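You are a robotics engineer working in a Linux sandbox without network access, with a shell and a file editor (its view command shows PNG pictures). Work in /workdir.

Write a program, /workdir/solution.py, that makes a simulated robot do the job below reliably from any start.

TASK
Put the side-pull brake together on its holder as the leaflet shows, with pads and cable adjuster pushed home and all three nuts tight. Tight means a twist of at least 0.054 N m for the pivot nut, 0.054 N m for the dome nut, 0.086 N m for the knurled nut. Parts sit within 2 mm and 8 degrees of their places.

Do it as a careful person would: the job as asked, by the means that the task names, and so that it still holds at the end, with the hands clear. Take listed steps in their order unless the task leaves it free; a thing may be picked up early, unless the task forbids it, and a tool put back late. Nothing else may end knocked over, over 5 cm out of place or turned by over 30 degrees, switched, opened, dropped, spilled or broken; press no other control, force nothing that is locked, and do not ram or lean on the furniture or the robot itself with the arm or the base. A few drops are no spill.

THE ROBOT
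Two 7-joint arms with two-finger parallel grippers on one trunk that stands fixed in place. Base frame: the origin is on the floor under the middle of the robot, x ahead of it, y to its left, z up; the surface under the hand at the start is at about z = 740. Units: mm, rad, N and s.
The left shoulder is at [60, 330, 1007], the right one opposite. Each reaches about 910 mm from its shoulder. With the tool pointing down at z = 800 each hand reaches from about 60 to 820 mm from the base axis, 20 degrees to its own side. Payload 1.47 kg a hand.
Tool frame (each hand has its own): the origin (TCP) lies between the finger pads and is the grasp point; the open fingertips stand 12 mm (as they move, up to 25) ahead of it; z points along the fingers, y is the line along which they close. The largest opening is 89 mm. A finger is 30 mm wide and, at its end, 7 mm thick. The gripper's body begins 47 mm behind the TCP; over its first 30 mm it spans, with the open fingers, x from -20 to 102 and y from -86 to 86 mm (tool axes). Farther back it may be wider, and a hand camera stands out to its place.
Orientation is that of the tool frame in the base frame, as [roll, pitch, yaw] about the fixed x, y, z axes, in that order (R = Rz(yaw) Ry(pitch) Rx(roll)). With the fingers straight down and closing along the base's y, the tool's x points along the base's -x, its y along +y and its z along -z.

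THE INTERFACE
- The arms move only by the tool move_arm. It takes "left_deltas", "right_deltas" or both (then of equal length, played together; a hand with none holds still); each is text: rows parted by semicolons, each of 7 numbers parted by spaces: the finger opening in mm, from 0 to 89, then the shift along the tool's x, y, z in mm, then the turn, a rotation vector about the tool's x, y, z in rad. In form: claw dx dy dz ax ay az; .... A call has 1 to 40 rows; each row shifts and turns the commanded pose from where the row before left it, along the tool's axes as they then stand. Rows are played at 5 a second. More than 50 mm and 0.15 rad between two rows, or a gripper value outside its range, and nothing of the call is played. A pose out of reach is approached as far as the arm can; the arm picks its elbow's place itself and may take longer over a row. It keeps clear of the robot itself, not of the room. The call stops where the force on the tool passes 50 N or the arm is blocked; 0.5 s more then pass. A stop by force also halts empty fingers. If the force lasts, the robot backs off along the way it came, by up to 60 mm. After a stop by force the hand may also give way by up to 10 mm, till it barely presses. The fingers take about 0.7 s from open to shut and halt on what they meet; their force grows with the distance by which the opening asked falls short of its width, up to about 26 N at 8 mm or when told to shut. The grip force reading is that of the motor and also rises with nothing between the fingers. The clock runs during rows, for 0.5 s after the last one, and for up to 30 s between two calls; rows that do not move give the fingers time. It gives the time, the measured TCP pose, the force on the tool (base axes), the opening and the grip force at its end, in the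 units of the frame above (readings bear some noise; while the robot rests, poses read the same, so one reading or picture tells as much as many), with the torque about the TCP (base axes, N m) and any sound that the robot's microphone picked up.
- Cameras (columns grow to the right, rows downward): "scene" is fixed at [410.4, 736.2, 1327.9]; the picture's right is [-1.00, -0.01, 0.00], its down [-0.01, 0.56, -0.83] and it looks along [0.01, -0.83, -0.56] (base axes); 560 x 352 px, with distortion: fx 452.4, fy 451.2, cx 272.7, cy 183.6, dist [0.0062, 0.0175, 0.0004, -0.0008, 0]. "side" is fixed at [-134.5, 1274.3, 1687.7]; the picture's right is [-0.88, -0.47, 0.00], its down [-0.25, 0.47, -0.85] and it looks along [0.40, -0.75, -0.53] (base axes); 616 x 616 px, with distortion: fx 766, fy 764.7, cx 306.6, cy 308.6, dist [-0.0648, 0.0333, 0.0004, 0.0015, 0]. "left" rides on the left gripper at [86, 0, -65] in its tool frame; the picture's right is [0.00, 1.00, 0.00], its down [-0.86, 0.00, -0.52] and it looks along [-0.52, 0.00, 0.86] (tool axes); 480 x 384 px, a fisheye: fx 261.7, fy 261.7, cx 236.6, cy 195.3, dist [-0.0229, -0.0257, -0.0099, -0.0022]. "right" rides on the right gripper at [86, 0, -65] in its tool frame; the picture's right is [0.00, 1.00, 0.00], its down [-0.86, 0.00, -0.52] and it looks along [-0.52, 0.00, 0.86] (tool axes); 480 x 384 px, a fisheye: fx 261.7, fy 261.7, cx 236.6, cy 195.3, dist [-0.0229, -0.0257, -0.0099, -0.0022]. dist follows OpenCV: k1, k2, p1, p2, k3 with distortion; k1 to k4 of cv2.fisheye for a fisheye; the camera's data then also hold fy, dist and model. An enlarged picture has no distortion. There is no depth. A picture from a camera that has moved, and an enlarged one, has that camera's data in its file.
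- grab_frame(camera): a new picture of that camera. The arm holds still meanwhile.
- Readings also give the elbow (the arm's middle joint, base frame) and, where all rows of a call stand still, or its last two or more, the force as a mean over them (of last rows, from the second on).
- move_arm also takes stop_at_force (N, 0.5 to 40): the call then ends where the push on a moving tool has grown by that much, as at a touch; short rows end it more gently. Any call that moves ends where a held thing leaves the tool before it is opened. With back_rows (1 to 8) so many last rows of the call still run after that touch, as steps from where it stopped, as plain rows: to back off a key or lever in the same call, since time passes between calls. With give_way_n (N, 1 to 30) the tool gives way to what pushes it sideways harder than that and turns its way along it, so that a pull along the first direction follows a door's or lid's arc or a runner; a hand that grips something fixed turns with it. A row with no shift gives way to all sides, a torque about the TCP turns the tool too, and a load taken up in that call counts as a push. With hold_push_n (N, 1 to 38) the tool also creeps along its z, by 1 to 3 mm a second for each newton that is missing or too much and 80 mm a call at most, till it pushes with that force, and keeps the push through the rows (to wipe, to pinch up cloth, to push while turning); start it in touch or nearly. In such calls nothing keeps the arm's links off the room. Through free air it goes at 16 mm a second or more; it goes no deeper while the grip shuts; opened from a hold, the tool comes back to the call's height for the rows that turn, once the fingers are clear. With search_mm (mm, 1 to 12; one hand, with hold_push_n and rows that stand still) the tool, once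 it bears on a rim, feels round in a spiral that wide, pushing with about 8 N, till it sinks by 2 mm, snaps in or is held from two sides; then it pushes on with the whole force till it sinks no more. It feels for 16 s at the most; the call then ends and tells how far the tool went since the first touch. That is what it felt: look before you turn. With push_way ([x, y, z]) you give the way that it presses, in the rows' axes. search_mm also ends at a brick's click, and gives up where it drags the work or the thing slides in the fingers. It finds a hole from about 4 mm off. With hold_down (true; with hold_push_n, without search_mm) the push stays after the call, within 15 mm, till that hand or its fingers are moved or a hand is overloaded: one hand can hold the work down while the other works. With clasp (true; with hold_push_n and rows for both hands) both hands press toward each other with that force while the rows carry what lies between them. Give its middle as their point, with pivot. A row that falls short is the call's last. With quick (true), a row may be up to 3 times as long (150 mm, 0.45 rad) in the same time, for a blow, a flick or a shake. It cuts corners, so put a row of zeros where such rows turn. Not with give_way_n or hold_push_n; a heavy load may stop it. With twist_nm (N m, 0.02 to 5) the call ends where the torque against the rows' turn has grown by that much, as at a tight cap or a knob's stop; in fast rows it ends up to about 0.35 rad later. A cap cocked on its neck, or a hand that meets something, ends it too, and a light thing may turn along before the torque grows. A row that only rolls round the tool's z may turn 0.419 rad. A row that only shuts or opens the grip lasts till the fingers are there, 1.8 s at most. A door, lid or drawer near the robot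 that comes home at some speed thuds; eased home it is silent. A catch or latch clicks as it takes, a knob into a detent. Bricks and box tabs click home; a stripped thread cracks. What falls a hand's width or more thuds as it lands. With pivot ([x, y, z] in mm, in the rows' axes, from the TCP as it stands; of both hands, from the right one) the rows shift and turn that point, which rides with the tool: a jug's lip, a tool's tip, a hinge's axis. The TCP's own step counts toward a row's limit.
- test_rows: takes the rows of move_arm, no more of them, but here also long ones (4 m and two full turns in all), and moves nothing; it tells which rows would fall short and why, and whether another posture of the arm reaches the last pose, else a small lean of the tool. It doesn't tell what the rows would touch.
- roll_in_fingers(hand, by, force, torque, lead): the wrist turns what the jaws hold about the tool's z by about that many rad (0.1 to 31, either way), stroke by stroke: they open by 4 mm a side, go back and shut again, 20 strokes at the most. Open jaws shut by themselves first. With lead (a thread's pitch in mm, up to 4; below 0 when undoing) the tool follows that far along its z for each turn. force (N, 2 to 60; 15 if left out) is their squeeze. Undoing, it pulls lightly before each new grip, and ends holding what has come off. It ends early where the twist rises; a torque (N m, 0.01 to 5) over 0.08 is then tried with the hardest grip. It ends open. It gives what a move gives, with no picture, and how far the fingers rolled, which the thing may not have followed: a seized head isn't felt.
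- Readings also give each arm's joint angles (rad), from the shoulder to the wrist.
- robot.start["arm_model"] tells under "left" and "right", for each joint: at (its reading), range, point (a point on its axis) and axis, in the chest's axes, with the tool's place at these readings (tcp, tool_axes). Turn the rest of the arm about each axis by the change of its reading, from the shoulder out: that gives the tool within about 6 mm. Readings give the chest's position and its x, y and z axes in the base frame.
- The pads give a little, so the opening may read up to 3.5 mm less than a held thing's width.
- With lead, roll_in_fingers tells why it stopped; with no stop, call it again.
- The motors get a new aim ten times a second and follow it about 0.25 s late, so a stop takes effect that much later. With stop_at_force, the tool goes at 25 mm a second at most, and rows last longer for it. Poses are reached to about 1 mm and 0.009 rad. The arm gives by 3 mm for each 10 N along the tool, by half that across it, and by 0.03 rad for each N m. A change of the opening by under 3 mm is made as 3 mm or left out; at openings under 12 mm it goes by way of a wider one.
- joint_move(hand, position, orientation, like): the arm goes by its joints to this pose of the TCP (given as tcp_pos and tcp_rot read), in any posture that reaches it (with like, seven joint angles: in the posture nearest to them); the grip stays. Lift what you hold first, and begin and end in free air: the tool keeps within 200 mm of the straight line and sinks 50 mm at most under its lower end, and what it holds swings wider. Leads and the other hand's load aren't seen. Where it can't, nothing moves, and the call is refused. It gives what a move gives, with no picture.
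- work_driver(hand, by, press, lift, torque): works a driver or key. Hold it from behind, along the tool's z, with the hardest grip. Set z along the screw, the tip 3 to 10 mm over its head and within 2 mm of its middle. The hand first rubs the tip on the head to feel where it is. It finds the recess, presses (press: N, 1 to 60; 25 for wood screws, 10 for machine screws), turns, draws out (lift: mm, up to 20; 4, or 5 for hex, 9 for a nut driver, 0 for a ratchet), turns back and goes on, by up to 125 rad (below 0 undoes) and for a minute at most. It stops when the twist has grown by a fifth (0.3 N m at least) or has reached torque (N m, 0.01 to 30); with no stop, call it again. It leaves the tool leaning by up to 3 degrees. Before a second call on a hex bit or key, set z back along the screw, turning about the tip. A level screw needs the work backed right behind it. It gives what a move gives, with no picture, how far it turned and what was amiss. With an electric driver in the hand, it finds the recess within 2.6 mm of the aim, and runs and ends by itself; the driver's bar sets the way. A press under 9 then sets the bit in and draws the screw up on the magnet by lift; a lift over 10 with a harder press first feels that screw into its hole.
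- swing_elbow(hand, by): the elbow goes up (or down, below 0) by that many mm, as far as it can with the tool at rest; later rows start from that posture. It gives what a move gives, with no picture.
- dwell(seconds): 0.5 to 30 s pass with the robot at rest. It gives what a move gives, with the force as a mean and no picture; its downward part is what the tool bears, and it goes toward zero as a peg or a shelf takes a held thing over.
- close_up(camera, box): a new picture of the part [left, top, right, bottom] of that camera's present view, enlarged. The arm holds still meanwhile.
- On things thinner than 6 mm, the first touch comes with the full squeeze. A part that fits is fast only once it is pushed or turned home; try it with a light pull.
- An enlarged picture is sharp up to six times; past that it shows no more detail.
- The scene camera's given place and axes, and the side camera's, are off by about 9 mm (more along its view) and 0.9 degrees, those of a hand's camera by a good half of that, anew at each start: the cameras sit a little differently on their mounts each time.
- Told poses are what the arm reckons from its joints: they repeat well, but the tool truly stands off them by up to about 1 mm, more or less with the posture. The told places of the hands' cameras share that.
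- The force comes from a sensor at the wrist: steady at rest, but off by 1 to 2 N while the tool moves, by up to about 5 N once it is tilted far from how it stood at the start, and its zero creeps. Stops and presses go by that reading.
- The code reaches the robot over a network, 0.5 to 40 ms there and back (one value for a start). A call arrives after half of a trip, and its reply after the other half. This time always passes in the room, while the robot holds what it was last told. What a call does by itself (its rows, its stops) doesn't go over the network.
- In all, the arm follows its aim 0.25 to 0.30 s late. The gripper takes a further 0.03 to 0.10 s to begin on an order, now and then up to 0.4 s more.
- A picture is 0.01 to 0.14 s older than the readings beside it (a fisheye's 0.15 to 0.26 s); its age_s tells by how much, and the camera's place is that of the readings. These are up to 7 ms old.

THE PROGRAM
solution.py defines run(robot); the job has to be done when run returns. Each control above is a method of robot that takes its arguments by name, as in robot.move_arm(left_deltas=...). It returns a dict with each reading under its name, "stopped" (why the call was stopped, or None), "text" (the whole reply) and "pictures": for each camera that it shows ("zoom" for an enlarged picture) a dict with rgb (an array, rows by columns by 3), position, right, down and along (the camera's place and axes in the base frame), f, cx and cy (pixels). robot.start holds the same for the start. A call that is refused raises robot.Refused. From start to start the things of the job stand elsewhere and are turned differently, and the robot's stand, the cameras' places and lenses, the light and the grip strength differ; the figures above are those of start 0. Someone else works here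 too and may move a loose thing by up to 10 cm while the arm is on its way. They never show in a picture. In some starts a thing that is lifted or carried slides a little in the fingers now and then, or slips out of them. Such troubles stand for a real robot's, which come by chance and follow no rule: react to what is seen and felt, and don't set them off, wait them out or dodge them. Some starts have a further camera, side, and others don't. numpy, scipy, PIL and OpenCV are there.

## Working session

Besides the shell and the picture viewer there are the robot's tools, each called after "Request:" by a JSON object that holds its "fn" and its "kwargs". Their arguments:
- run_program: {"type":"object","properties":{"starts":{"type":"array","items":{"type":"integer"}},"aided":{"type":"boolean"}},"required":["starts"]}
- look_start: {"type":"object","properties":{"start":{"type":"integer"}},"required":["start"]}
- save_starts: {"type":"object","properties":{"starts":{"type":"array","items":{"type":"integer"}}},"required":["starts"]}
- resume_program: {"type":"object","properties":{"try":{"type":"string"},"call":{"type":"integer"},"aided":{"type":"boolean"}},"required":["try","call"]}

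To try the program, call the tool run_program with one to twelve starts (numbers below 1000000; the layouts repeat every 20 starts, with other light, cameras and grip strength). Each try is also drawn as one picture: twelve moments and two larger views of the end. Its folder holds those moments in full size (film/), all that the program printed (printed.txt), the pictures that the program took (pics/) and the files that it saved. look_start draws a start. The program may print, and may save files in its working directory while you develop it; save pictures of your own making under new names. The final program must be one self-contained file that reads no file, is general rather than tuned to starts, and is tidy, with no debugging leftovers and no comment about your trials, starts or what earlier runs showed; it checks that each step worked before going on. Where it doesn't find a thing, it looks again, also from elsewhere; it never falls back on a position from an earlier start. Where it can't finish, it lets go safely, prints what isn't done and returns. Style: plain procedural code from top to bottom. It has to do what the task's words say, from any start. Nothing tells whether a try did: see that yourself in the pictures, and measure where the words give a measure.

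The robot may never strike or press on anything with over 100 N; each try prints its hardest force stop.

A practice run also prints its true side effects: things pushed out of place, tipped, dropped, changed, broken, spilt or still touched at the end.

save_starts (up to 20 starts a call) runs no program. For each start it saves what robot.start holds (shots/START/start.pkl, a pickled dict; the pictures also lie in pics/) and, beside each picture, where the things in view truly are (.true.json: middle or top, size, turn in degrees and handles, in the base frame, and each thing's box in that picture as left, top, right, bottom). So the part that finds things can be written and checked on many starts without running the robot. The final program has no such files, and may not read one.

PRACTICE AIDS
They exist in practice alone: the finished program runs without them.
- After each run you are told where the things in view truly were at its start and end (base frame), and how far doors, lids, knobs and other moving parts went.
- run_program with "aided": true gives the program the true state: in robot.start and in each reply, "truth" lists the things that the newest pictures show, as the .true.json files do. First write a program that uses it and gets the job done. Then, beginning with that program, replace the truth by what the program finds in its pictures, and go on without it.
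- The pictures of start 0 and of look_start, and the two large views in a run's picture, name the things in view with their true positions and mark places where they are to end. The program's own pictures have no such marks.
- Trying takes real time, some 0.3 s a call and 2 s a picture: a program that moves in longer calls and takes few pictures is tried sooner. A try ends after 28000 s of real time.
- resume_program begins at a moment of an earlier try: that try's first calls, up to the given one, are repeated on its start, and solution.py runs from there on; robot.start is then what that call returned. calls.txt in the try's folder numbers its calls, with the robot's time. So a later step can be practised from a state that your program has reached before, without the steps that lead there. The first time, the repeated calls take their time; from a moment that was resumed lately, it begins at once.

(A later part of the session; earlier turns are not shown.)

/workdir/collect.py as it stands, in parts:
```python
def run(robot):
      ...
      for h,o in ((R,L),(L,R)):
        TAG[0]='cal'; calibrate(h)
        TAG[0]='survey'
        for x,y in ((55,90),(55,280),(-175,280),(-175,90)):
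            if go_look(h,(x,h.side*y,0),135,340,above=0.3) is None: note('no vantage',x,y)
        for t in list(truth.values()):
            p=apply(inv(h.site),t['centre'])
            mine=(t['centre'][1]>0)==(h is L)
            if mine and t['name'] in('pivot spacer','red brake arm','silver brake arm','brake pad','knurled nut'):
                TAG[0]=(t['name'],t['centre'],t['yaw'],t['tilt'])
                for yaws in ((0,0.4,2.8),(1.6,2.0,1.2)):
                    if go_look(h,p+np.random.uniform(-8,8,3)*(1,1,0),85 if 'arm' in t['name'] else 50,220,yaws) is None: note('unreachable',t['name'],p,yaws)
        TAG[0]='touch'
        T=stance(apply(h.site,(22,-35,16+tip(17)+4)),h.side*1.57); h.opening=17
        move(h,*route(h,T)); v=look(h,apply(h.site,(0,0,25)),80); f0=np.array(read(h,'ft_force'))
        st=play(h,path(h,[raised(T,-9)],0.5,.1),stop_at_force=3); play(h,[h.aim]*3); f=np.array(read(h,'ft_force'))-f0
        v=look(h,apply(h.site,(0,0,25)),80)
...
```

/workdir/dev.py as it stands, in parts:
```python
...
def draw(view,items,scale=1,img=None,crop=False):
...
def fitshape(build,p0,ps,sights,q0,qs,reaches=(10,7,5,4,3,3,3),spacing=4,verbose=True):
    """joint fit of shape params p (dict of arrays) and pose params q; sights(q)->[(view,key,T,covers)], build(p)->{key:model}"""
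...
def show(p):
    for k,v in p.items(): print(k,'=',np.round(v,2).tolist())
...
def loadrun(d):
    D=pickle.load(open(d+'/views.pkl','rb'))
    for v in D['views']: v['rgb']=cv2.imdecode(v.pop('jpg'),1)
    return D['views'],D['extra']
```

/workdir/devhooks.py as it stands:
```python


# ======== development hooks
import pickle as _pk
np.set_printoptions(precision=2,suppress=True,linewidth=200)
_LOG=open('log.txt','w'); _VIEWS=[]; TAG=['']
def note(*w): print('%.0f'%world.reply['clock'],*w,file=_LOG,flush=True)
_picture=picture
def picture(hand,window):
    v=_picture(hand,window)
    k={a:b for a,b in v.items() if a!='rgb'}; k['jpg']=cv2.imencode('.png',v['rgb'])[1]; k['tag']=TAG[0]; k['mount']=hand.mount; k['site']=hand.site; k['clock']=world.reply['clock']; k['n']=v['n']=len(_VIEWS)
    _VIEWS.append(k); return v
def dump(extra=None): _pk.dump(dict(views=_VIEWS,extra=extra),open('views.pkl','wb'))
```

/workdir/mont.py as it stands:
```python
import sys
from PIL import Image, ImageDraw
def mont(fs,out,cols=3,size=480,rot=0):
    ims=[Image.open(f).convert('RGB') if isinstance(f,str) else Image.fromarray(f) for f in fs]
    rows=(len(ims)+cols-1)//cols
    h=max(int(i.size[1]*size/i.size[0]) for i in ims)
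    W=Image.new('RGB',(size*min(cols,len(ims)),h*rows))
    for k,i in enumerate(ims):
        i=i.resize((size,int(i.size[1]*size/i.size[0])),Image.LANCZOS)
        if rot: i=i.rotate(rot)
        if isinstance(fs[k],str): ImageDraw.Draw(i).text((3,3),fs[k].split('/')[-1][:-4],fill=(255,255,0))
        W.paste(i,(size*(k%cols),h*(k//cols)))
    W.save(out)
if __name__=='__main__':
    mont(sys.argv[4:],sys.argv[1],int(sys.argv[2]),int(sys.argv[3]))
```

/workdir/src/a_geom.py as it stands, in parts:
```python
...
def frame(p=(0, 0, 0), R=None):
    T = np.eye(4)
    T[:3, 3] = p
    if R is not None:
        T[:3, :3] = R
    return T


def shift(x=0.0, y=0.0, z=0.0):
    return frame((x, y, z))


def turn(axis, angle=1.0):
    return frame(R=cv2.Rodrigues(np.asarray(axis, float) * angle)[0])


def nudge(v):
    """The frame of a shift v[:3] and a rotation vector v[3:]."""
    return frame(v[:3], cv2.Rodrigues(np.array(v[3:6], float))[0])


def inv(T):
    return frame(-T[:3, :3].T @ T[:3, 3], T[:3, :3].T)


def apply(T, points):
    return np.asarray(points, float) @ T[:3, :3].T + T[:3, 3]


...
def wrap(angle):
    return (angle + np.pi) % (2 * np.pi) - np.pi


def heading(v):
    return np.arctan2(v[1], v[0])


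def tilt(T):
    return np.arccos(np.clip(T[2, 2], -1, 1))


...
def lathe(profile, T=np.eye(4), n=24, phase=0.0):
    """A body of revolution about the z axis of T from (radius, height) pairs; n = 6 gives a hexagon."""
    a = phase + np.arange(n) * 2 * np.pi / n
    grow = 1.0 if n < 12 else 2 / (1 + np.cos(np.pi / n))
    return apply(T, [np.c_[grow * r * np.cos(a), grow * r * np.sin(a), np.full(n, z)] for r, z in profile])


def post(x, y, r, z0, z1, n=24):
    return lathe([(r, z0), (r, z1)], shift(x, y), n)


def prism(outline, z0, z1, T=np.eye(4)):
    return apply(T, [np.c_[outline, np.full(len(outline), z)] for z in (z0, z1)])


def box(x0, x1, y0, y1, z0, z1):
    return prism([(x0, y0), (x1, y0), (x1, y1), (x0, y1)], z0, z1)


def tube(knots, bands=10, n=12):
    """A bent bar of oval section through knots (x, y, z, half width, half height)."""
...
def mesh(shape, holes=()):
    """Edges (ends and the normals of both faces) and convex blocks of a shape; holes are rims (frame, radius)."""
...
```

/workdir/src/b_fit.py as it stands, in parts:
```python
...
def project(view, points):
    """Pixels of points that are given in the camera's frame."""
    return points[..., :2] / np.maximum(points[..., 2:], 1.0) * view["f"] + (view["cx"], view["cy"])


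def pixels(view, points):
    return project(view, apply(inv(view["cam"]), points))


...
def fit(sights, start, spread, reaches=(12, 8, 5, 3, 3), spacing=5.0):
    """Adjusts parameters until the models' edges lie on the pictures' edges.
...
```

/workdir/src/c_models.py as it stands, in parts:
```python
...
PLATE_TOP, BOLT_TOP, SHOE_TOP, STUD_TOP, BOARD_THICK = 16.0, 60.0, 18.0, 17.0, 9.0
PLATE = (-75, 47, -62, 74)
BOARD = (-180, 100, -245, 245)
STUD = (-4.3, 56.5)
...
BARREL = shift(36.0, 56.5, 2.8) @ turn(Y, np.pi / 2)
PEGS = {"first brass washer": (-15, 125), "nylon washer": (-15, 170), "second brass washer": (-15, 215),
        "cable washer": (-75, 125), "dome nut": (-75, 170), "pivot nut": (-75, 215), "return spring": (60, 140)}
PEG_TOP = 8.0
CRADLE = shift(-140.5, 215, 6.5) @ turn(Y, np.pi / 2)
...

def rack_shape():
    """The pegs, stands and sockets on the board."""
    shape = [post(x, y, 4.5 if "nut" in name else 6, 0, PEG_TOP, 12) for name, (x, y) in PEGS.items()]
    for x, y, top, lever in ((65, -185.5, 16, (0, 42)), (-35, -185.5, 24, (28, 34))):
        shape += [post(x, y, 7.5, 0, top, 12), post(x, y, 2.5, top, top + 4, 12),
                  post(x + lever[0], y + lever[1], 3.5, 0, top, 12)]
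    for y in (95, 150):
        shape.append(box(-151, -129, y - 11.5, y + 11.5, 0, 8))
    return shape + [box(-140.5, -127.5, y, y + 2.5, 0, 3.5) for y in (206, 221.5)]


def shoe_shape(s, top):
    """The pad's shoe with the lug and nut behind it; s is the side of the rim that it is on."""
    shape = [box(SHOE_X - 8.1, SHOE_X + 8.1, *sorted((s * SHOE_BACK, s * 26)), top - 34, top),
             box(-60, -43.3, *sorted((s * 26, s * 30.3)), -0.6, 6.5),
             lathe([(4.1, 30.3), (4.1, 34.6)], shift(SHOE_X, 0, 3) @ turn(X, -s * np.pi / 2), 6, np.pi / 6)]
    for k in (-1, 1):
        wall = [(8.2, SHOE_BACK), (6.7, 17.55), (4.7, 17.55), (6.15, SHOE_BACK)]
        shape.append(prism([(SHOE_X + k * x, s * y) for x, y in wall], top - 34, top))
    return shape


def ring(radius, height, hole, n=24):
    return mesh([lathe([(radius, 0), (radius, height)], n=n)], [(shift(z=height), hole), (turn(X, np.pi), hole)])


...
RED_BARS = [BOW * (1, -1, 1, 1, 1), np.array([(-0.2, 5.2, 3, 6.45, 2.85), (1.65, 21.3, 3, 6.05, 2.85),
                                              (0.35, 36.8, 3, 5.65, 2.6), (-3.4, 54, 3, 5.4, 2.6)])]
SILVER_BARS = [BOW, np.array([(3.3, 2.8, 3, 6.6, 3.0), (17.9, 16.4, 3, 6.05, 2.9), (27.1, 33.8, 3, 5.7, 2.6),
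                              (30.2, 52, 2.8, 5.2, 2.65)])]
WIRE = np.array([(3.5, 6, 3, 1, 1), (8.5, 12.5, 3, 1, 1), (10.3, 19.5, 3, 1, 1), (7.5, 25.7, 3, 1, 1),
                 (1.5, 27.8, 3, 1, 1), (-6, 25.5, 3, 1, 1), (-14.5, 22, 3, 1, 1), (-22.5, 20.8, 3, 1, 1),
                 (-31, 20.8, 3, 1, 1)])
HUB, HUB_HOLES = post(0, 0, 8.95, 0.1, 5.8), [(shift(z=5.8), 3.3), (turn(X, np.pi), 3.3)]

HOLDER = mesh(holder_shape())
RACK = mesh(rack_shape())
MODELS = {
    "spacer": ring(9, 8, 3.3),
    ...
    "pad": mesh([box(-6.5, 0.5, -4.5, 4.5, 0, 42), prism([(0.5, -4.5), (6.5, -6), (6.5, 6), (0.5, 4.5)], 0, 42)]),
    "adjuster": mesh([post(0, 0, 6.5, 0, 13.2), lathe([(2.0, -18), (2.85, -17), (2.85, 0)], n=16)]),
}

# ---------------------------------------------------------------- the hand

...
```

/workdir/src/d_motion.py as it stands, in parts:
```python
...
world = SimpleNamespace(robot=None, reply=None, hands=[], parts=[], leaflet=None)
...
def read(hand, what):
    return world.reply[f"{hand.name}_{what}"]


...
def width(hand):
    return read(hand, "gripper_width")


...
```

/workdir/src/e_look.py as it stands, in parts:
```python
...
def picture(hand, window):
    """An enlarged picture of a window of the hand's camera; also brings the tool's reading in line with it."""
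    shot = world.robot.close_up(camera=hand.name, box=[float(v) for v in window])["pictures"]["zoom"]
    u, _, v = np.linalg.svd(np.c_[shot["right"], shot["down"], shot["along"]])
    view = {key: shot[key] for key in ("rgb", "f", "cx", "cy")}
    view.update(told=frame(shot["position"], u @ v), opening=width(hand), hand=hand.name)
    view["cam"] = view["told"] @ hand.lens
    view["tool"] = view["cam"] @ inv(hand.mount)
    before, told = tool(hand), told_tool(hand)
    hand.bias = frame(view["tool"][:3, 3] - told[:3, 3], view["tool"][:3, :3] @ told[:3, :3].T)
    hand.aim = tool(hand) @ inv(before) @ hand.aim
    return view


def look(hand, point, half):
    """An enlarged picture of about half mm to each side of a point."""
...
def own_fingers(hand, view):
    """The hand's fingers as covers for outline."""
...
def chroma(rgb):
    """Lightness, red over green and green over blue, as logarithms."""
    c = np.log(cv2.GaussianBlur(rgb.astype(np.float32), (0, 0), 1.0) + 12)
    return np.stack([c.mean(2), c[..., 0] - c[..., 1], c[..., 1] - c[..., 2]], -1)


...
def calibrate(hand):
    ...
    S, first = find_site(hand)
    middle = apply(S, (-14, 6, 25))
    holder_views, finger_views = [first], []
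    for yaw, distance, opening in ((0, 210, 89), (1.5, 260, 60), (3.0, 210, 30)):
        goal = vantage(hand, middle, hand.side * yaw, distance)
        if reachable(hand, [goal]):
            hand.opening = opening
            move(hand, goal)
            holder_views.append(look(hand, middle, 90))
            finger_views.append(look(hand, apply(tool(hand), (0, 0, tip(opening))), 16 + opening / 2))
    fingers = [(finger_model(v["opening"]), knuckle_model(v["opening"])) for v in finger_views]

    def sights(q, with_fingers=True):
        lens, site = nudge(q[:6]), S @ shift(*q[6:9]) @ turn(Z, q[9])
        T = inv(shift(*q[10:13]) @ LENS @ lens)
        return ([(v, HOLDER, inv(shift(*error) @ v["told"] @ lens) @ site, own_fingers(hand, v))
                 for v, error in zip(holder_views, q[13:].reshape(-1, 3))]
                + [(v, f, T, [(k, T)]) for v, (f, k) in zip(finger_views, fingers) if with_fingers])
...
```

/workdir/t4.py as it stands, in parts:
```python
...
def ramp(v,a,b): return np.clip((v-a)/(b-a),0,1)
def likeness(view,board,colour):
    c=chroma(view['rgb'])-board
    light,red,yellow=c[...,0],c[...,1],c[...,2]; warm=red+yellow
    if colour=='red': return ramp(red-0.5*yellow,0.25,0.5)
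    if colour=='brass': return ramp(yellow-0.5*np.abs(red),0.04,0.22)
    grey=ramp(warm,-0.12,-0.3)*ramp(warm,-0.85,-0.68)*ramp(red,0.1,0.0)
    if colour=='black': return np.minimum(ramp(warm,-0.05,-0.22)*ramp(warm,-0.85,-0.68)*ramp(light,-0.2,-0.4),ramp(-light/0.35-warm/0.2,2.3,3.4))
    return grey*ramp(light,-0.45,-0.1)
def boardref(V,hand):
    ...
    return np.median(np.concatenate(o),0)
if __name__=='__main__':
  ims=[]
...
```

View /workdir/pics/a.png

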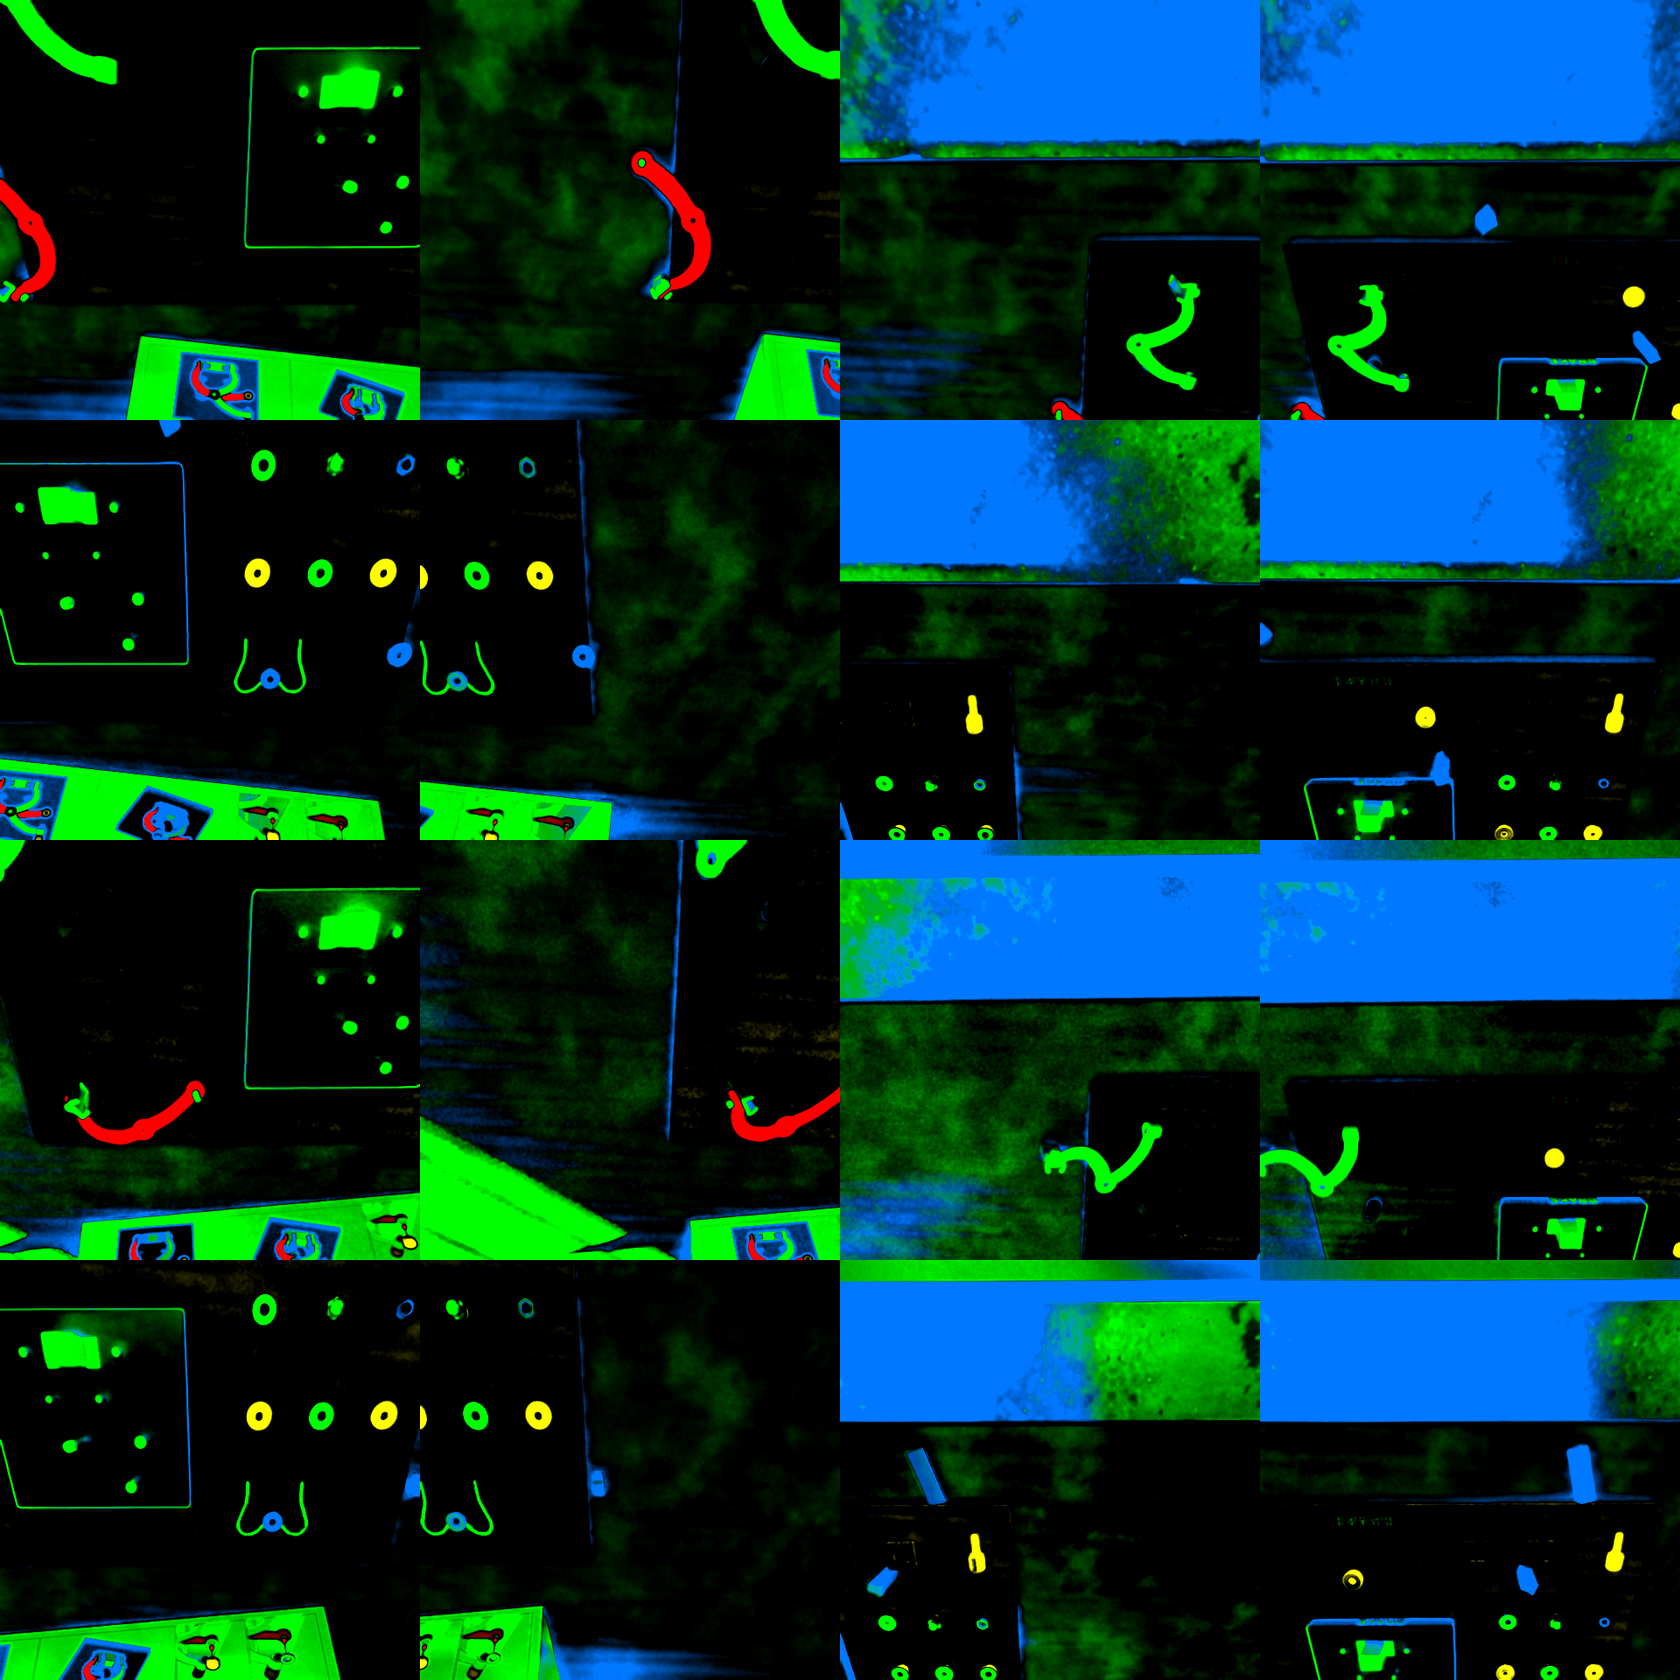

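```bash
cd /workdir; python3 - <<'EOF'
s=open('src/c_models.py').read()
a=s.index('def rack_shape():'); b=s.index('def shoe_shape')
s=s[:a]+'''def rack_shape():
    """The pegs, stands and sockets on the board."""
    shape = [post(x, y, 4.5 if "nut" in name else 6, 0, PEG_TOP, 12) for name, (x, y) in PEGS.items()]
    for x, y, top, lever in ((65, -185.5, 16, (-0.5, 42.2)), (-66, -185.5, 24, (27.5, 34.2))):
        shape += [post(x, y, 7.5, 0, top, 12), post(x, y, 2.5, top, top + 4, 12),
                  post(x + lever[0], y + lever[1], 3.5, 0, top, 12)]
    for y in (95, 150):
        shape.append(box(-151, -129, y - 11.5, y + 11.5, 0, 8))
    return shape + [box(-140.5, -127.5, y, y + 2.5, 0, 3.5) for y in (206, 221.5)]


'''+s[b:]
a=s.index('WIRE = '); b=s.index('HUB, HUB_HOLES')
s=s[:a]+'''WIRE = np.array([(x, y, 3, 0.8, 0.8) for x, y in ((2.7, 6.9), (8.6, 12.6), (11, 19.4), (7.9, 26.2), (1.6, 27.9),
                                                   (-5.8, 25.1), (-14.5, 21.9), (-22.5, 21), (-30.8, 21))])
'''+s[b:]
a=s.index('MODELS = {'); b=s.index('# ---------------------------------------------------------------- the hand')
s=s[:a]+'''RED = [HUB, post(*STUD, 7.5, 0.1, 6), tube(RED_BARS[0]), tube(RED_BARS[1], 6)]
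SILVER = [HUB, lathe([(6.75, -12), (6.75, 0)], BARREL), tube(SILVER_BARS[0]), tube(SILVER_BARS[1], 6)]
MODELS = {
    "spacer": ring(8.9, 8, 3.4),
    "spring": mesh([post(0, 0, 7.9, 0, 6), tube(WIRE, 12, 6), tube(WIRE * (1, -1, 1, 1, 1), 12, 6)],
                   [(shift(z=6), 3.5), (turn(X, np.pi), 3.5)]),
    "brass": ring(8.25, 2, 3.4),
    "nylon": ring(8.4, 2, 3.3),
    "steel": ring(7.35, 2, 3.3),
    "red": mesh(RED + [lathe([(2.95, 6), (2.95, 15.9), (2.0, STUD_TOP)], shift(*STUD), 16)]
                + shoe_shape(-1, SHOE_TOP), HUB_HOLES),
    "silver": mesh(SILVER + shoe_shape(1, SHOE_TOP - 8),
                   HUB_HOLES + [(BARREL, 3.7), (BARREL @ shift(z=-12) @ turn(X, np.pi), 3.7)]),
    "nut": ring(5.8, 5, 3.25, 6),
    "dome": mesh([lathe([(5.8, 0), (5.8, 5)], n=6),
                  lathe([(4.7, 5), (4.7, 6.3), (4.3, 8.1), (3.3, 9.6), (1.8, 10.65), (0.3, 11)], n=16)],
                 [(turn(X, np.pi), 3.25)]),
    "knurled": ring(8, 8, 3.3),
    "pad": mesh([box(-6.5, 0.5, -4.5, 4.5, 0, 42), prism([(0.5, -4.5), (6.5, -6), (6.5, 6), (0.5, 4.5)], 0, 42)]),
    "adjuster": mesh([post(0, 0, 6.45, 0, 13), lathe([(2.0, -17.8), (2.8, -16.9), (2.8, 0)], n=16)]),
}
COLOURS = {"spacer": "black", "spring": "black", "nut": "black", "pad": "black", "red": "red", "brass": "brass",
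           "knurled": "brass", "adjuster": "brass", "nylon": "grey", "steel": "grey", "silver": "grey", "dome": "grey"}
for kind, model in MODELS.items():
    model["points"] = np.concatenate([loft.reshape(-1, 3) for loft in model["shape"]])
    model["middle"] = (model["points"].min(0) + model["points"].max(0)) / 2
    model["radius"] = np.linalg.norm(model["points"] - model["middle"], axis=1).max()
    model["painted"] = {"red": RED, "spring": model["shape"][:1]}.get(kind, model["shape"])


def resting_turns(kind, upset=False):
    """The ways in which a part may lie; with upset, the rarer ones."""
    def spin(T, span, step):
        return [turn(Z, np.radians(a)) @ T for a in np.arange(0, span, step)]

    upright, side, flipped = np.eye(4), turn(X, np.pi / 2), turn(X, np.pi)
    if kind in ("red", "silver"):
        rings = ((62, 12), (95, 14), (128, 12), (158, 7), (180, 1)) if upset else ((0, 1), (15, 6), (30, 12))
        return [T for lean, n in rings for a in np.arange(n) * 2 * np.pi / n
                for T in spin(turn((np.cos(a), np.sin(a), 0), np.radians(lean)), 360, 15)]
    if kind == "pad":
        return (spin(upright, 360, 10) + spin(side, 360, 10)
                + spin(turn(Y, np.pi / 2), 180, 10) + spin(turn(Y, -np.pi / 2), 180, 10))
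    if kind == "spring":
        return spin(upright, 360, 15)
    if kind == "adjuster":
        return [flipped] + spin(side, 360, 10)
    lying = spin(side, 360 if kind == "dome" else 180, 15) + spin(turn(X, 0.8), 360, 30)
    return lying + (spin(upright, 60, 15) if kind in ("nut", "dome") else [upright])


def floor_at(points):
    """The height of the table, the board or the holder's plate under points."""
    x, y = points[..., 0], points[..., 1]
    level = np.full(x.shape, -BOARD_THICK)
    for (x0, x1, y0, y1), top in ((BOARD, 0), (PLATE, PLATE_TOP)):
        level = np.where((x >= x0) & (x <= x1) & (y >= y0) & (y <= y1), top, level)
    return level


'''+s[b:]
open('src/c_models.py','w').write(s)

s=open('src/e_look.py').read()
s=s.replace('''    view.update(told=frame(shot["position"], u @ v), opening=width(hand), hand=hand.name)''','''    view.update(told=frame(shot["position"], u @ v), opening=width(hand))''')
s=s.replace('''    look(hand, middle, 90)
''','''    grid = np.mgrid[-170:91:10, -230:231:10, 0:1].reshape(3, -1).T
    grid = apply(hand.site, grid[np.abs(grid[:, :2] - (-14, 6)).max(1) > 85])
    samples = []
    for view in holder_views + [look(hand, middle, 130)]:
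        uv = pixels(dict(view, cam=view["told"] @ hand.lens), grid).astype(int)
        uv = uv[((uv >= 0) & (uv < view["rgb"].shape[1::-1])).all(1)]
        samples.append(chroma(view["rgb"])[uv[:, 1], uv[:, 0]])
    hand.board = np.median(np.concatenate(samples), 0)
''')
open('src/e_look.py','w').write(s)
s=open('devhooks.py').read()
s=s.replace("k['mount']=hand.mount;","k['mount']=hand.mount; k['hand']=hand.name; k['board']=hand.board;")
open('devhooks.py','w').write(s)
EOF
cat > src/f_find.py <<'EOF'


# ---------------------------------------------------------------- finding parts

def ramp(value, none, full):
    return np.clip((value - none) / (full - none), 0, 1)


def likeness(hand, view, colour):
    """How much each pixel looks like a colour, judged against the board's colour."""
    if colour not in view:
        light, red, yellow = np.moveaxis(chroma(view["rgb"]) - hand.board, 2, 0)
        warm = red + yellow
        not_blue = ramp(warm, -0.85, -0.68)
        if colour == "red":
            share = ramp(red - 0.5 * yellow, 0.25, 0.5)
        elif colour == "brass":
            share = ramp(yellow - 0.5 * np.abs(red), 0.04, 0.22)
        elif colour == "grey":
            share = ramp(warm, -0.12, -0.32) * not_blue * ramp(red, 0.1, 0) * ramp(light, -0.45, -0.05)
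        else:
            share = np.minimum(ramp(warm, -0.05, -0.22) * not_blue * ramp(light, -0.1, -0.35),
                               ramp(-light / 0.35 - warm / 0.2, 2.1, 4.0))
        view[colour] = share.astype(np.float32)
    return view[colour]


def site_in(hand, view):
    return inv(view["cam"]) @ hand.site


def paint(canvas, view, shape, T, scale=1.0, corner=(0, 0)):
    """Fills the silhouette of a shape whose frame in the camera's frame is T."""
    for loft in shape:
        seen = apply(T, loft)
        if seen[..., 2].min() > 10:
            uv = np.round((project(view, seen) - corner) * scale * 8).astype(np.int32)
            for k in range(len(uv) - 1):
                cv2.fillConvexPoly(canvas, cv2.convexHull(uv[k:k + 2].reshape(-1, 2)), 1, cv2.LINE_8, 3)
    return canvas


def covers(hand, view, part, near, radius):
    """The things that may hide a part: the fingers, the holder and the parts within radius of a place."""
    C = site_in(hand, view)
    things = [(HOLDER, np.eye(4))] * bool(np.abs(near[:2] - (-14, 6)).max() < 70 + radius)
    things += [(p.model, p.pose) for p in world.parts if p is not part and p.pose is not None
               and np.linalg.norm(centre(p.model, p.pose) - near) < p.model["radius"] + radius]
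    return own_fingers(hand, view) + [(model, C @ T) for model, T in things]


def centre(model, T):
    return apply(T, model["middle"])


def unexplained(hand, view, colour, known):
    """The likeness of a colour, without the known things."""
    mask = np.zeros(view["rgb"].shape[:2], np.uint8)
    for model, T in known:
        shape = model["shape"][1:] if model is HOLDER else model["shape"]
        paint(mask, view, shape, T)
    return likeness(hand, view, colour) * (1 - cv2.dilate(mask, np.ones((5, 5))))


def contrast_mask(inside, border):
    """Weights that give the mean within a silhouette less the mean just around it."""
    around = cv2.dilate(inside, cv2.getStructuringElement(cv2.MORPH_ELLIPSE, (2 * border + 1,) * 2)) - inside
    return (inside / max(inside.sum(), 1) - around / max(around.sum(), 1)).astype(np.float32)


def refine(hand, part, pose, views, spread, reaches=(8, 5, 3, 3)):
    """Fits a part's pose on the site to views; spread is along and about the site's axes."""
    middle = centre(part.model, pose)
    known = [covers(hand, view, part, middle, part.model["radius"] + 40) for view in views]

    def moved(q):
        return shift(*middle) @ nudge(q) @ shift(*-middle) @ pose

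    q, quality = fit(lambda q: [(v, part.model, site_in(hand, v) @ moved(q), k) for v, k in zip(views, known)],
                     np.zeros(6), spread, reaches, 4)
    return moved(q), quality


def colour_match(hand, part, pose, views):
    """How well a part's silhouette stands out in its colour, from about 0 to 1."""
    scores = []
    for view in views:
        T = site_in(hand, view) @ pose
        inside = paint(np.zeros(view["rgb"].shape[:2], np.uint8), view, part.model["painted"], T)
        weights = contrast_mask(inside, int(2 * view["f"] / np.linalg.norm(T[:3, 3])) + 1)
        known = covers(hand, view, part, centre(part.model, pose), part.model["radius"] + 40)
        scores.append((weights * unexplained(hand, view, COLOURS[part.kind], known)).sum())
    return float(np.mean(scores))


def rough_poses(hand, part, views, guess, upset):
    """The best places near guess for each way in which a part may lie, best first."""
    model = part.model
    pitch, reach = model["radius"] / 20, 14 + model["radius"] / 3
    top = 50 if floor_at(guess) > 0 else 17
    steps = np.arange(-reach, reach, max(pitch, 1.0))
    grid = np.stack(np.meshgrid(guess[0] + steps, guess[1] + steps, np.arange(-10, top, max(pitch, 1.5))), -1)
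    grid = grid.reshape(-1, 3)
    foot = np.r_[guess[:2], floor_at(guess)]
    poses = []
    for T in resting_turns(part.kind, upset):
        low = apply(T, model["points"])[:, 2].min()
        poses.append(shift(*foot - np.r_[centre(model, T)[:2], low]) @ T)
    maps = []
    for view in views:
        C = site_in(hand, view)
        scale = np.linalg.norm(apply(C, foot)) / view["f"] / pitch
        offsets = np.round((project(view, apply(C, grid)) - project(view, apply(C, foot))) * scale).astype(int)
        first = offsets.min(0)
        corner = project(view, apply(C, foot + Z * min(model["radius"], 16))) - 36 / scale
        share = unexplained(hand, view, COLOURS[part.kind], covers(hand, view, part, foot, model["radius"] + 70))
        share = cv2.GaussianBlur(share, (0, 0), 0.4 / scale)
        crop = cv2.warpAffine(share, np.c_[np.eye(2) * scale, -corner * scale - first],
                              [int(n) for n in offsets.max(0) - first + 72])
        maps.append((view, C, scale, corner, crop, offsets - first))
    found = []
    for T in poses:
        total = 0
        for view, C, scale, corner, crop, offsets in maps:
            inside = paint(np.zeros((72, 72), np.uint8), view, model["painted"], C @ T, scale, corner)
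            total = total + cv2.matchTemplate(crop, contrast_mask(inside, 3), cv2.TM_CCORR)[offsets[:, 1], offsets[:, 0]]
        found.append((total.max() / len(views), shift(*grid[total.argmax()] - foot) @ T))
    return sorted(found, key=lambda f: -f[0])


def recognise(hand, part, views, guess, upset=False):
    """The likeliest pose of a part near guess, and a score that is over about 0.4 where it is the part."""
    best = 0.0, None
    for rough, pose in rough_poses(hand, part, views, guess, upset)[:24 if part.kind == "spring" else 10]:
        if rough > 0.15:
            pose, quality = refine(hand, part, pose, views, (3, 3, 3, 0.12, 0.12, 0.15), (15, 10, 7, 5, 3, 3))
            score = np.sqrt(quality * max(colour_match(hand, part, pose, views), 0))
            best = max(best, (score, pose), key=lambda b: b[0])
    return best
EOF
cat > t5.py <<'EOF'
exec(open('/workdir/t4.py').read().split("if __name__")[0].replace('def likeness','def _l'))
import time
K={'pivot spacer':'spacer','red brake arm':'red','silver brake arm':'silver','brake pad':'pad','knurled nut':'knurled'}
def mkhand(v,V):
    return SimpleNamespace(mount=v['mount'],site=v['site'],board=v.get('board') if v.get('board') is not None else boardref(V,v['hand']))
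def mkpart(k,pose=None): return SimpleNamespace(kind=k,model=MODELS[k],pose=pose)
world.parts=[mkpart(m,shift(*PEGS[n],8)) for n,m in (("first brass washer",'brass'),('nylon washer','nylon'),('second brass washer','brass'),('cable washer','steel'),('dome nut','dome'),('pivot nut','nut'),('return spring','spring'))]+[mkpart('adjuster',CRADLE)]
if __name__=='__main__':
  ims=[]; rng=np.random.default_rng(0)
  for r in sys.argv[1:]:
    V,T=loadrun(r); G={}
    for v in V:
        if isinstance(v['tag'],tuple): G.setdefault(str(v['tag']),[]).append(v)
    for vs in G.values():
        name,c,yaw,tl=vs[0]['tag']; hand=mkhand(vs[0],V); g=apply(inv(hand.site),c)+rng.uniform(-7,7,3)
        t0=time.time(); part=mkpart(K[name]); sc,P=recognise(hand,part,vs,g); dt=time.time()-t0
        if P is None: print(r[5:],name,'NONE'); continue
        oth=[(k,round(recognise(hand,mkpart(k),vs,g)[0],2)) for k in COLOURS if COLOURS[k]==COLOURS[part.kind] and k!=part.kind] if False else ''
        ql=refine(hand,part,P,vs,np.full(6,1e-3),(3,))[1]
        print(r[5:],K[name],'%.2f q%.2f'%(sc,ql),'dc',apply(hand.site,centre(part.model,P))-c,'yaw %.0f/%.0f tilt %.0f/%d low %.1f'%(wrap(heading(P[:3,0])-np.pi/2*(K[name]!='pad'))*57.3,yaw,tilt(P)*57.3,tl,apply(P,part.model['points'])[:,2].min()),'%.1fs'%dt,oth)
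        ims.append(draw(vs[0],[(part.model,site_in(hand,vs[0])@P)],2,crop=True))
  mont(ims,'pics/a.png',6,300)
EOF
python3 t5.py runs/009* runs/010*
```

```text
009_start5 red 0.71 q0.66 dc [1.26 0.75 0.91] yaw 89/91 tilt 16/16 low -9.2 1.2s 
009_start5 silver 0.50 q0.40 dc [ 1.2   1.74 -0.2 ] yaw -151/-158 tilt 25/28 low -6.4 1.2s 
009_start5 pad 0.72 q0.57 dc [1.21 0.49 0.32] yaw -175/-176 tilt 1/0 low -1.2 0.5s 
009_start5 spacer 0.78 q0.73 dc [ 0.38 -1.22  0.72] yaw 89/5 tilt 54/52 low -10.7 0.3s 
009_start5 pad 0.67 q0.59 dc [ 0.51 -0.93  0.24] yaw 12/12 tilt 0/0 low -10.6 0.4s 
009_start5 knurled 0.77 q0.66 dc [ 0.35 -0.76 -0.02] yaw -93/-125 tilt 2/0 low -2.2 0.3s 
009_start7 red 0.70 q0.61 dc [-0.58 -0.6   1.58] yaw -0/0 tilt 7/7 low -9.4 1.1s 
009_start7 silver 0.75 q0.68 dc [ 0.32 -1.03  0.69] yaw 123/116 tilt 30/30 low -10.5 1.5s 
009_start7 spacer 0.39 q0.27 dc [-1.7  -0.01 -0.8 ] yaw 2/92 tilt 45/90 low -10.6 0.6s 
009_start7 pad 0.53 q0.42 dc [ 0.34  0.4  -2.99] yaw -110/-110 tilt 90/90 low -12.9 0.9s 
009_start7 pad 0.72 q0.56 dc [-0.83  0.31 -0.79] yaw 144/144 tilt 0/0 low -1.5 0.9s 
009_start7 knurled 0.63 q0.47 dc [-0.8   0.33 -0.51] yaw -89/17 tilt 5/0 low -1.9 0.6s 
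010_start0 red 0.72 q0.67 dc [-0.64  0.31  0.69] yaw 41/42 tilt 7/8 low -10.3 2.0s 
010_start0 silver 0.72 q0.63 dc [-1.29 -0.8  -0.16] yaw -100/-99 tilt 1/1 low -2.5 2.5s 
010_start0 pad 0.67 q0.59 dc [-0.72 -0.17  0.32] yaw 128/128 tilt 0/0 low -10.1 1.0s 
010_start0 spacer 0.71 q0.80 dc [ 0.62 -0.62  3.26] yaw -90/47 tilt 2/0 low 2.3 0.6s 
010_start0 pad 0.75 q0.62 dc [ 0.45 -0.67  1.77] yaw 28/28 tilt 0/0 low 1.1 1.0s 
010_start0 knurled 0.69 q0.56 dc [ 0.09 -0.6   1.11] yaw -90/-174 tilt 2/0 low 0.1 0.6s 
010_start11 red 0.73 q0.66 dc [-0.54  0.36 -2.35] yaw -59/-58 tilt 17/17 low -3.0 2.8s 
010_start11 silver 0.73 q0.69 dc [-0.5   0.61 -1.72] yaw -6/-7 tilt 14/14 low -11.8 2.6s 
010_start11 knurled 0.74 q0.62 dc [-0.09  0.3  -1.78] yaw -90/162 tilt 2/0 low -2.7 0.7s 
010_start11 spacer 0.66 q0.76 dc [ 1.3  -0.52 -0.74] yaw -88/2 tilt 90/90 low -10.7 0.5s 
010_start11 pad 0.56 q0.43 dc [ 1.07 -0.11 -1.1 ] yaw -73/-73 tilt 90/90 low -11.4 1.1s 
010_start11 pad 0.72 q0.58 dc [ 1.19  0.28 -0.38] yaw 68/68 tilt 0/0 low -1.4 1.1s 
010_start3 red 0.77 q0.71 dc [-0.11 -0.6   0.81] yaw -90/-90 tilt 1/0 low -1.5 2.6s 
010_start3 silver 0.69 q0.61 dc [-1.11 -0.15  0.24] yaw -98/-101 tilt 23/23 low -1.9 2.9s 
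010_start3 pad 0.72 q0.62 dc [-0.35 -0.1   0.21] yaw -47/-47 tilt 0/0 low -2.0 1.1s 
010_start3 knurled 0.68 q0.54 dc [-0.28 -0.2   1.14] yaw -89/-141 tilt 2/0 low -1.2 0.6s 
010_start3 spacer 0.66 q0.68 dc [-0.45  0.15 -2.02] yaw -90/-110 tilt 2/0 low -10.1 0.7s 
010_start3 pad 0.53 q0.57 dc [-0.7   0.4  -2.75] yaw -168/-168 tilt 0/0 low -10.6 1.0s 
```

```bash
cd /workdir; cat > m_holder3.py <<'EOF'
exec(open('/workdir/dev.py').read())
vs=[]
for r in sorted(glob.glob('runs/009*')+glob.glob('runs/010*')):
    V,T=loadrun(r)
    for h in('left','right'):
        W=[v for v in V if v['hand']==h]; k=[i for i,v in enumerate(W) if v['site'] is not None][0]; ref=W[k]; lens=inv(ref['told'])@ref['cam']
        hand=SimpleNamespace(mount=ref['mount'])
        for v in [W[k-7],W[k-6],W[k-4],W[k-2]]+[v for v in W if v['tag']=='touch'][:1]:
            vs.append((v,inv(v['told']@lens),ref['site'],own_fingers(hand,v)))
p0=dict(plate=[-75.,47,-62,74,0,15.6],bolt=[2.95,59,2.,60],p1=[-.45,42.2,3.5,32.45],p2=[27.75,34.15,3.5,40.4],blk=[-60,-44.25,9.05,41.7],foot=[-60.25,-44.15,17.1,17.6],stop=[-52.2,30.15,2.3,22.5,1.8,23.35],pin=[-26.1,16.55,1.85,28.7,1.45,29.7],base=16.5)
def build(p):
    b=p['base'];B=p['bolt']
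    sh=[box(*p['plate']),lathe([(B[0],b),(B[0],B[1]),(B[2],B[3])]),post(*p['p1'][:3],b,p['p1'][3]),post(*p['p2'][:3],b,p['p2'][3]),box(*p['blk'][:2],-p['blk'][2],p['blk'][2],p['foot'][3],p['blk'][3]),box(*p['foot'][:2],-p['foot'][2],p['foot'][2],min(b,p['foot'][3]-.3),p['foot'][3])]
    for s in(-1,1):
        for k in('stop','pin'):
            a=p[k]; sh.append(lathe([(a[2],b),(a[2],a[3]),(a[4],a[5])],shift(a[0],s*a[1]),16))
    return {'h':mesh(sh)}
vs=vs[::2]
sights=lambda q:[(v,'h',C@shift(*q[3*i:3*i+3])@S,k) for i,(v,C,S,k) in enumerate(vs)]
p,q=fitshape(build,p0,{'*':1.5},sights,np.zeros(3*len(vs)),np.full(3*len(vs),.3),reaches=(5,4,3,3),spacing=6)
show(p); print(q.reshape(-1,3).mean(0),np.mean([s[2][2,3] for s in vs]))
M=build(p)['h']
ims=[draw(s[0],[(M,s[2],s[3])],3) for s in sights(q) if s[0]['tag']=='touch'][:2]
mont(ims,'pics/a.png',2,900)
EOF
python3 m_holder3.py
```

```text
5 quality 0.815 med 0.29 8622
4 quality 0.817 med 0.26 8559
3 quality 0.814 med 0.25 8443
3 quality 0.812 med 0.25 8537
plate = [-75.06, 46.77, -61.79, 73.88, 1.62, 15.98]
bolt = [2.9, 57.97, 2.01, 59.13]
p1 = [-0.67, 42.09, 3.56, 32.92]
p2 = [27.41, 34.08, 3.53, 40.97]
blk = [-59.8, -44.46, 9.01, 42.25]
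foot = [-60.28, -44.16, 16.94, 18.18]
stop = [-52.21, 30.02, 1.61, 22.53, 1.81, 23.72]
pin = [-26.19, 16.51, 1.84, 28.35, 1.41, 30.12]
base = 17.48
[-0.01  0.01  0.01] 749.9289807809466
```

View /workdir/pics/a.png

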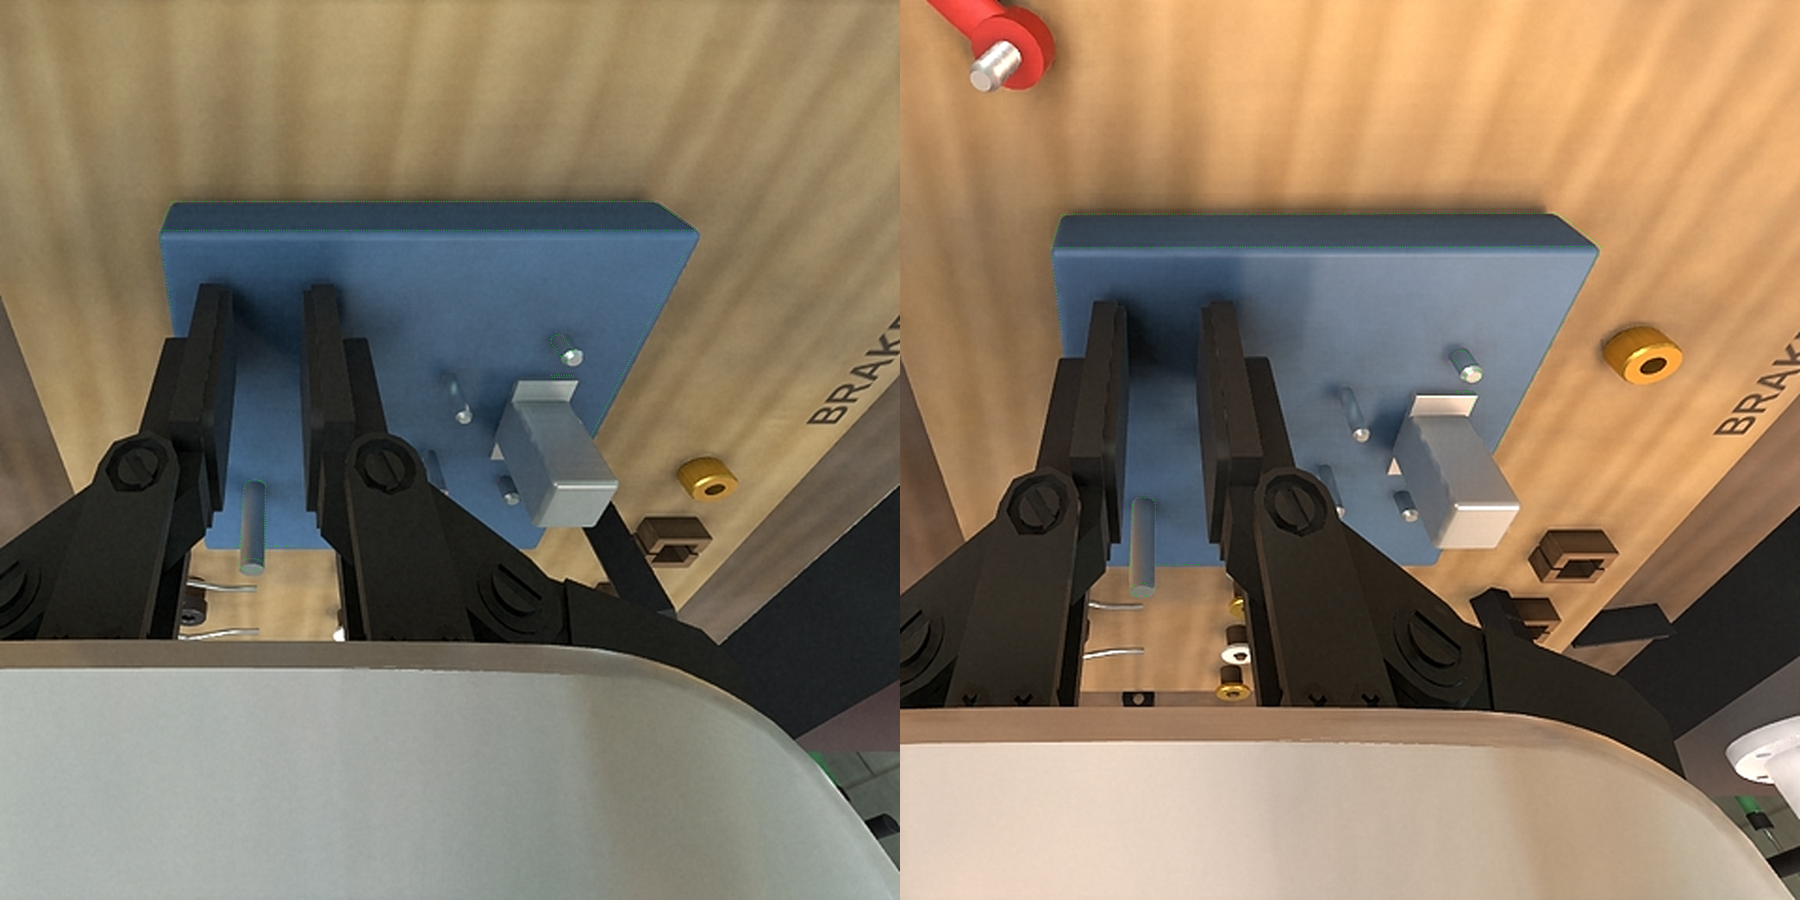

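```bash
cd /workdir; python3 - <<'EOF'
s=open('m_holder3.py').read()
s=s.replace("vs.append((v,inv(v['told']@lens),ref['site'],","vs.append((v,inv(v['told']@lens),shift(z=-0.95)@ref['site'],")
a=s.index("p0=dict("); b=s.index("def build")
s=s[:a]+"p0=dict(plate=[-75.,47,-62,74,1.2,1.2],bolt=[2.9,59,2.,60],p1=[-.65,42.1,3.5,33.9],p2=[27.4,34.1,3.5,41.9],blk=[-59.8,-44.45,9.0,43.2],foot=[-60.25,-44.15,17.,19.1],stop=[-52.2,30.,2.3,23.7,1.8,24.6],pin=[-26.2,16.5,1.85,30,1.45,31],base=18.)\n"+s[b:]
s=s.replace("box(*p['plate']),","np.array([[(P[0]+i,P[2]+i,z),(P[1]-i,P[2]+i,z),(P[1]-i,P[3]-i,z),(P[0]+i,P[3]-i,z)] for i,z in((P[4],0),(0,P[4]),(0,18-P[5]),(P[5],18))]),").replace("b=p['base'];","b=18;P=p['plate'];")
s=s.replace("vs=vs[::2]","vs=vs[1::2]").replace("{'*':1.5}","{'*':.7,'plate':[.05,.05,.05,.05,1,1],'stop':.3,'pin':.3,'bolt':.3}")
open('m_holder3.py','w').write(s)
EOF
python3 m_holder3.py
```

```text
5 quality 0.835 med 0.20 7496
4 quality 0.837 med 0.19 7407
3 quality 0.834 med 0.20 7419
3 quality 0.834 med 0.19 7430
plate = [-75.03, 47.0, -61.99, 74.0, 2.22, 1.46]
bolt = [2.88, 58.95, 2.0, 60.0]
p1 = [-0.56, 42.15, 3.56, 33.92]
p2 = [27.48, 34.12, 3.55, 41.94]
blk = [-59.75, -44.29, 8.98, 43.11]
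foot = [-60.17, -44.07, 17.06, 18.94]
stop = [-52.1, 30.04, 2.04, 23.68, 1.83, 24.57]
pin = [-26.13, 16.52, 1.77, 29.98, 1.41, 31.0]
base = 18.0
[-0.05  0.02 -0.  ] 749.1419749487953
```

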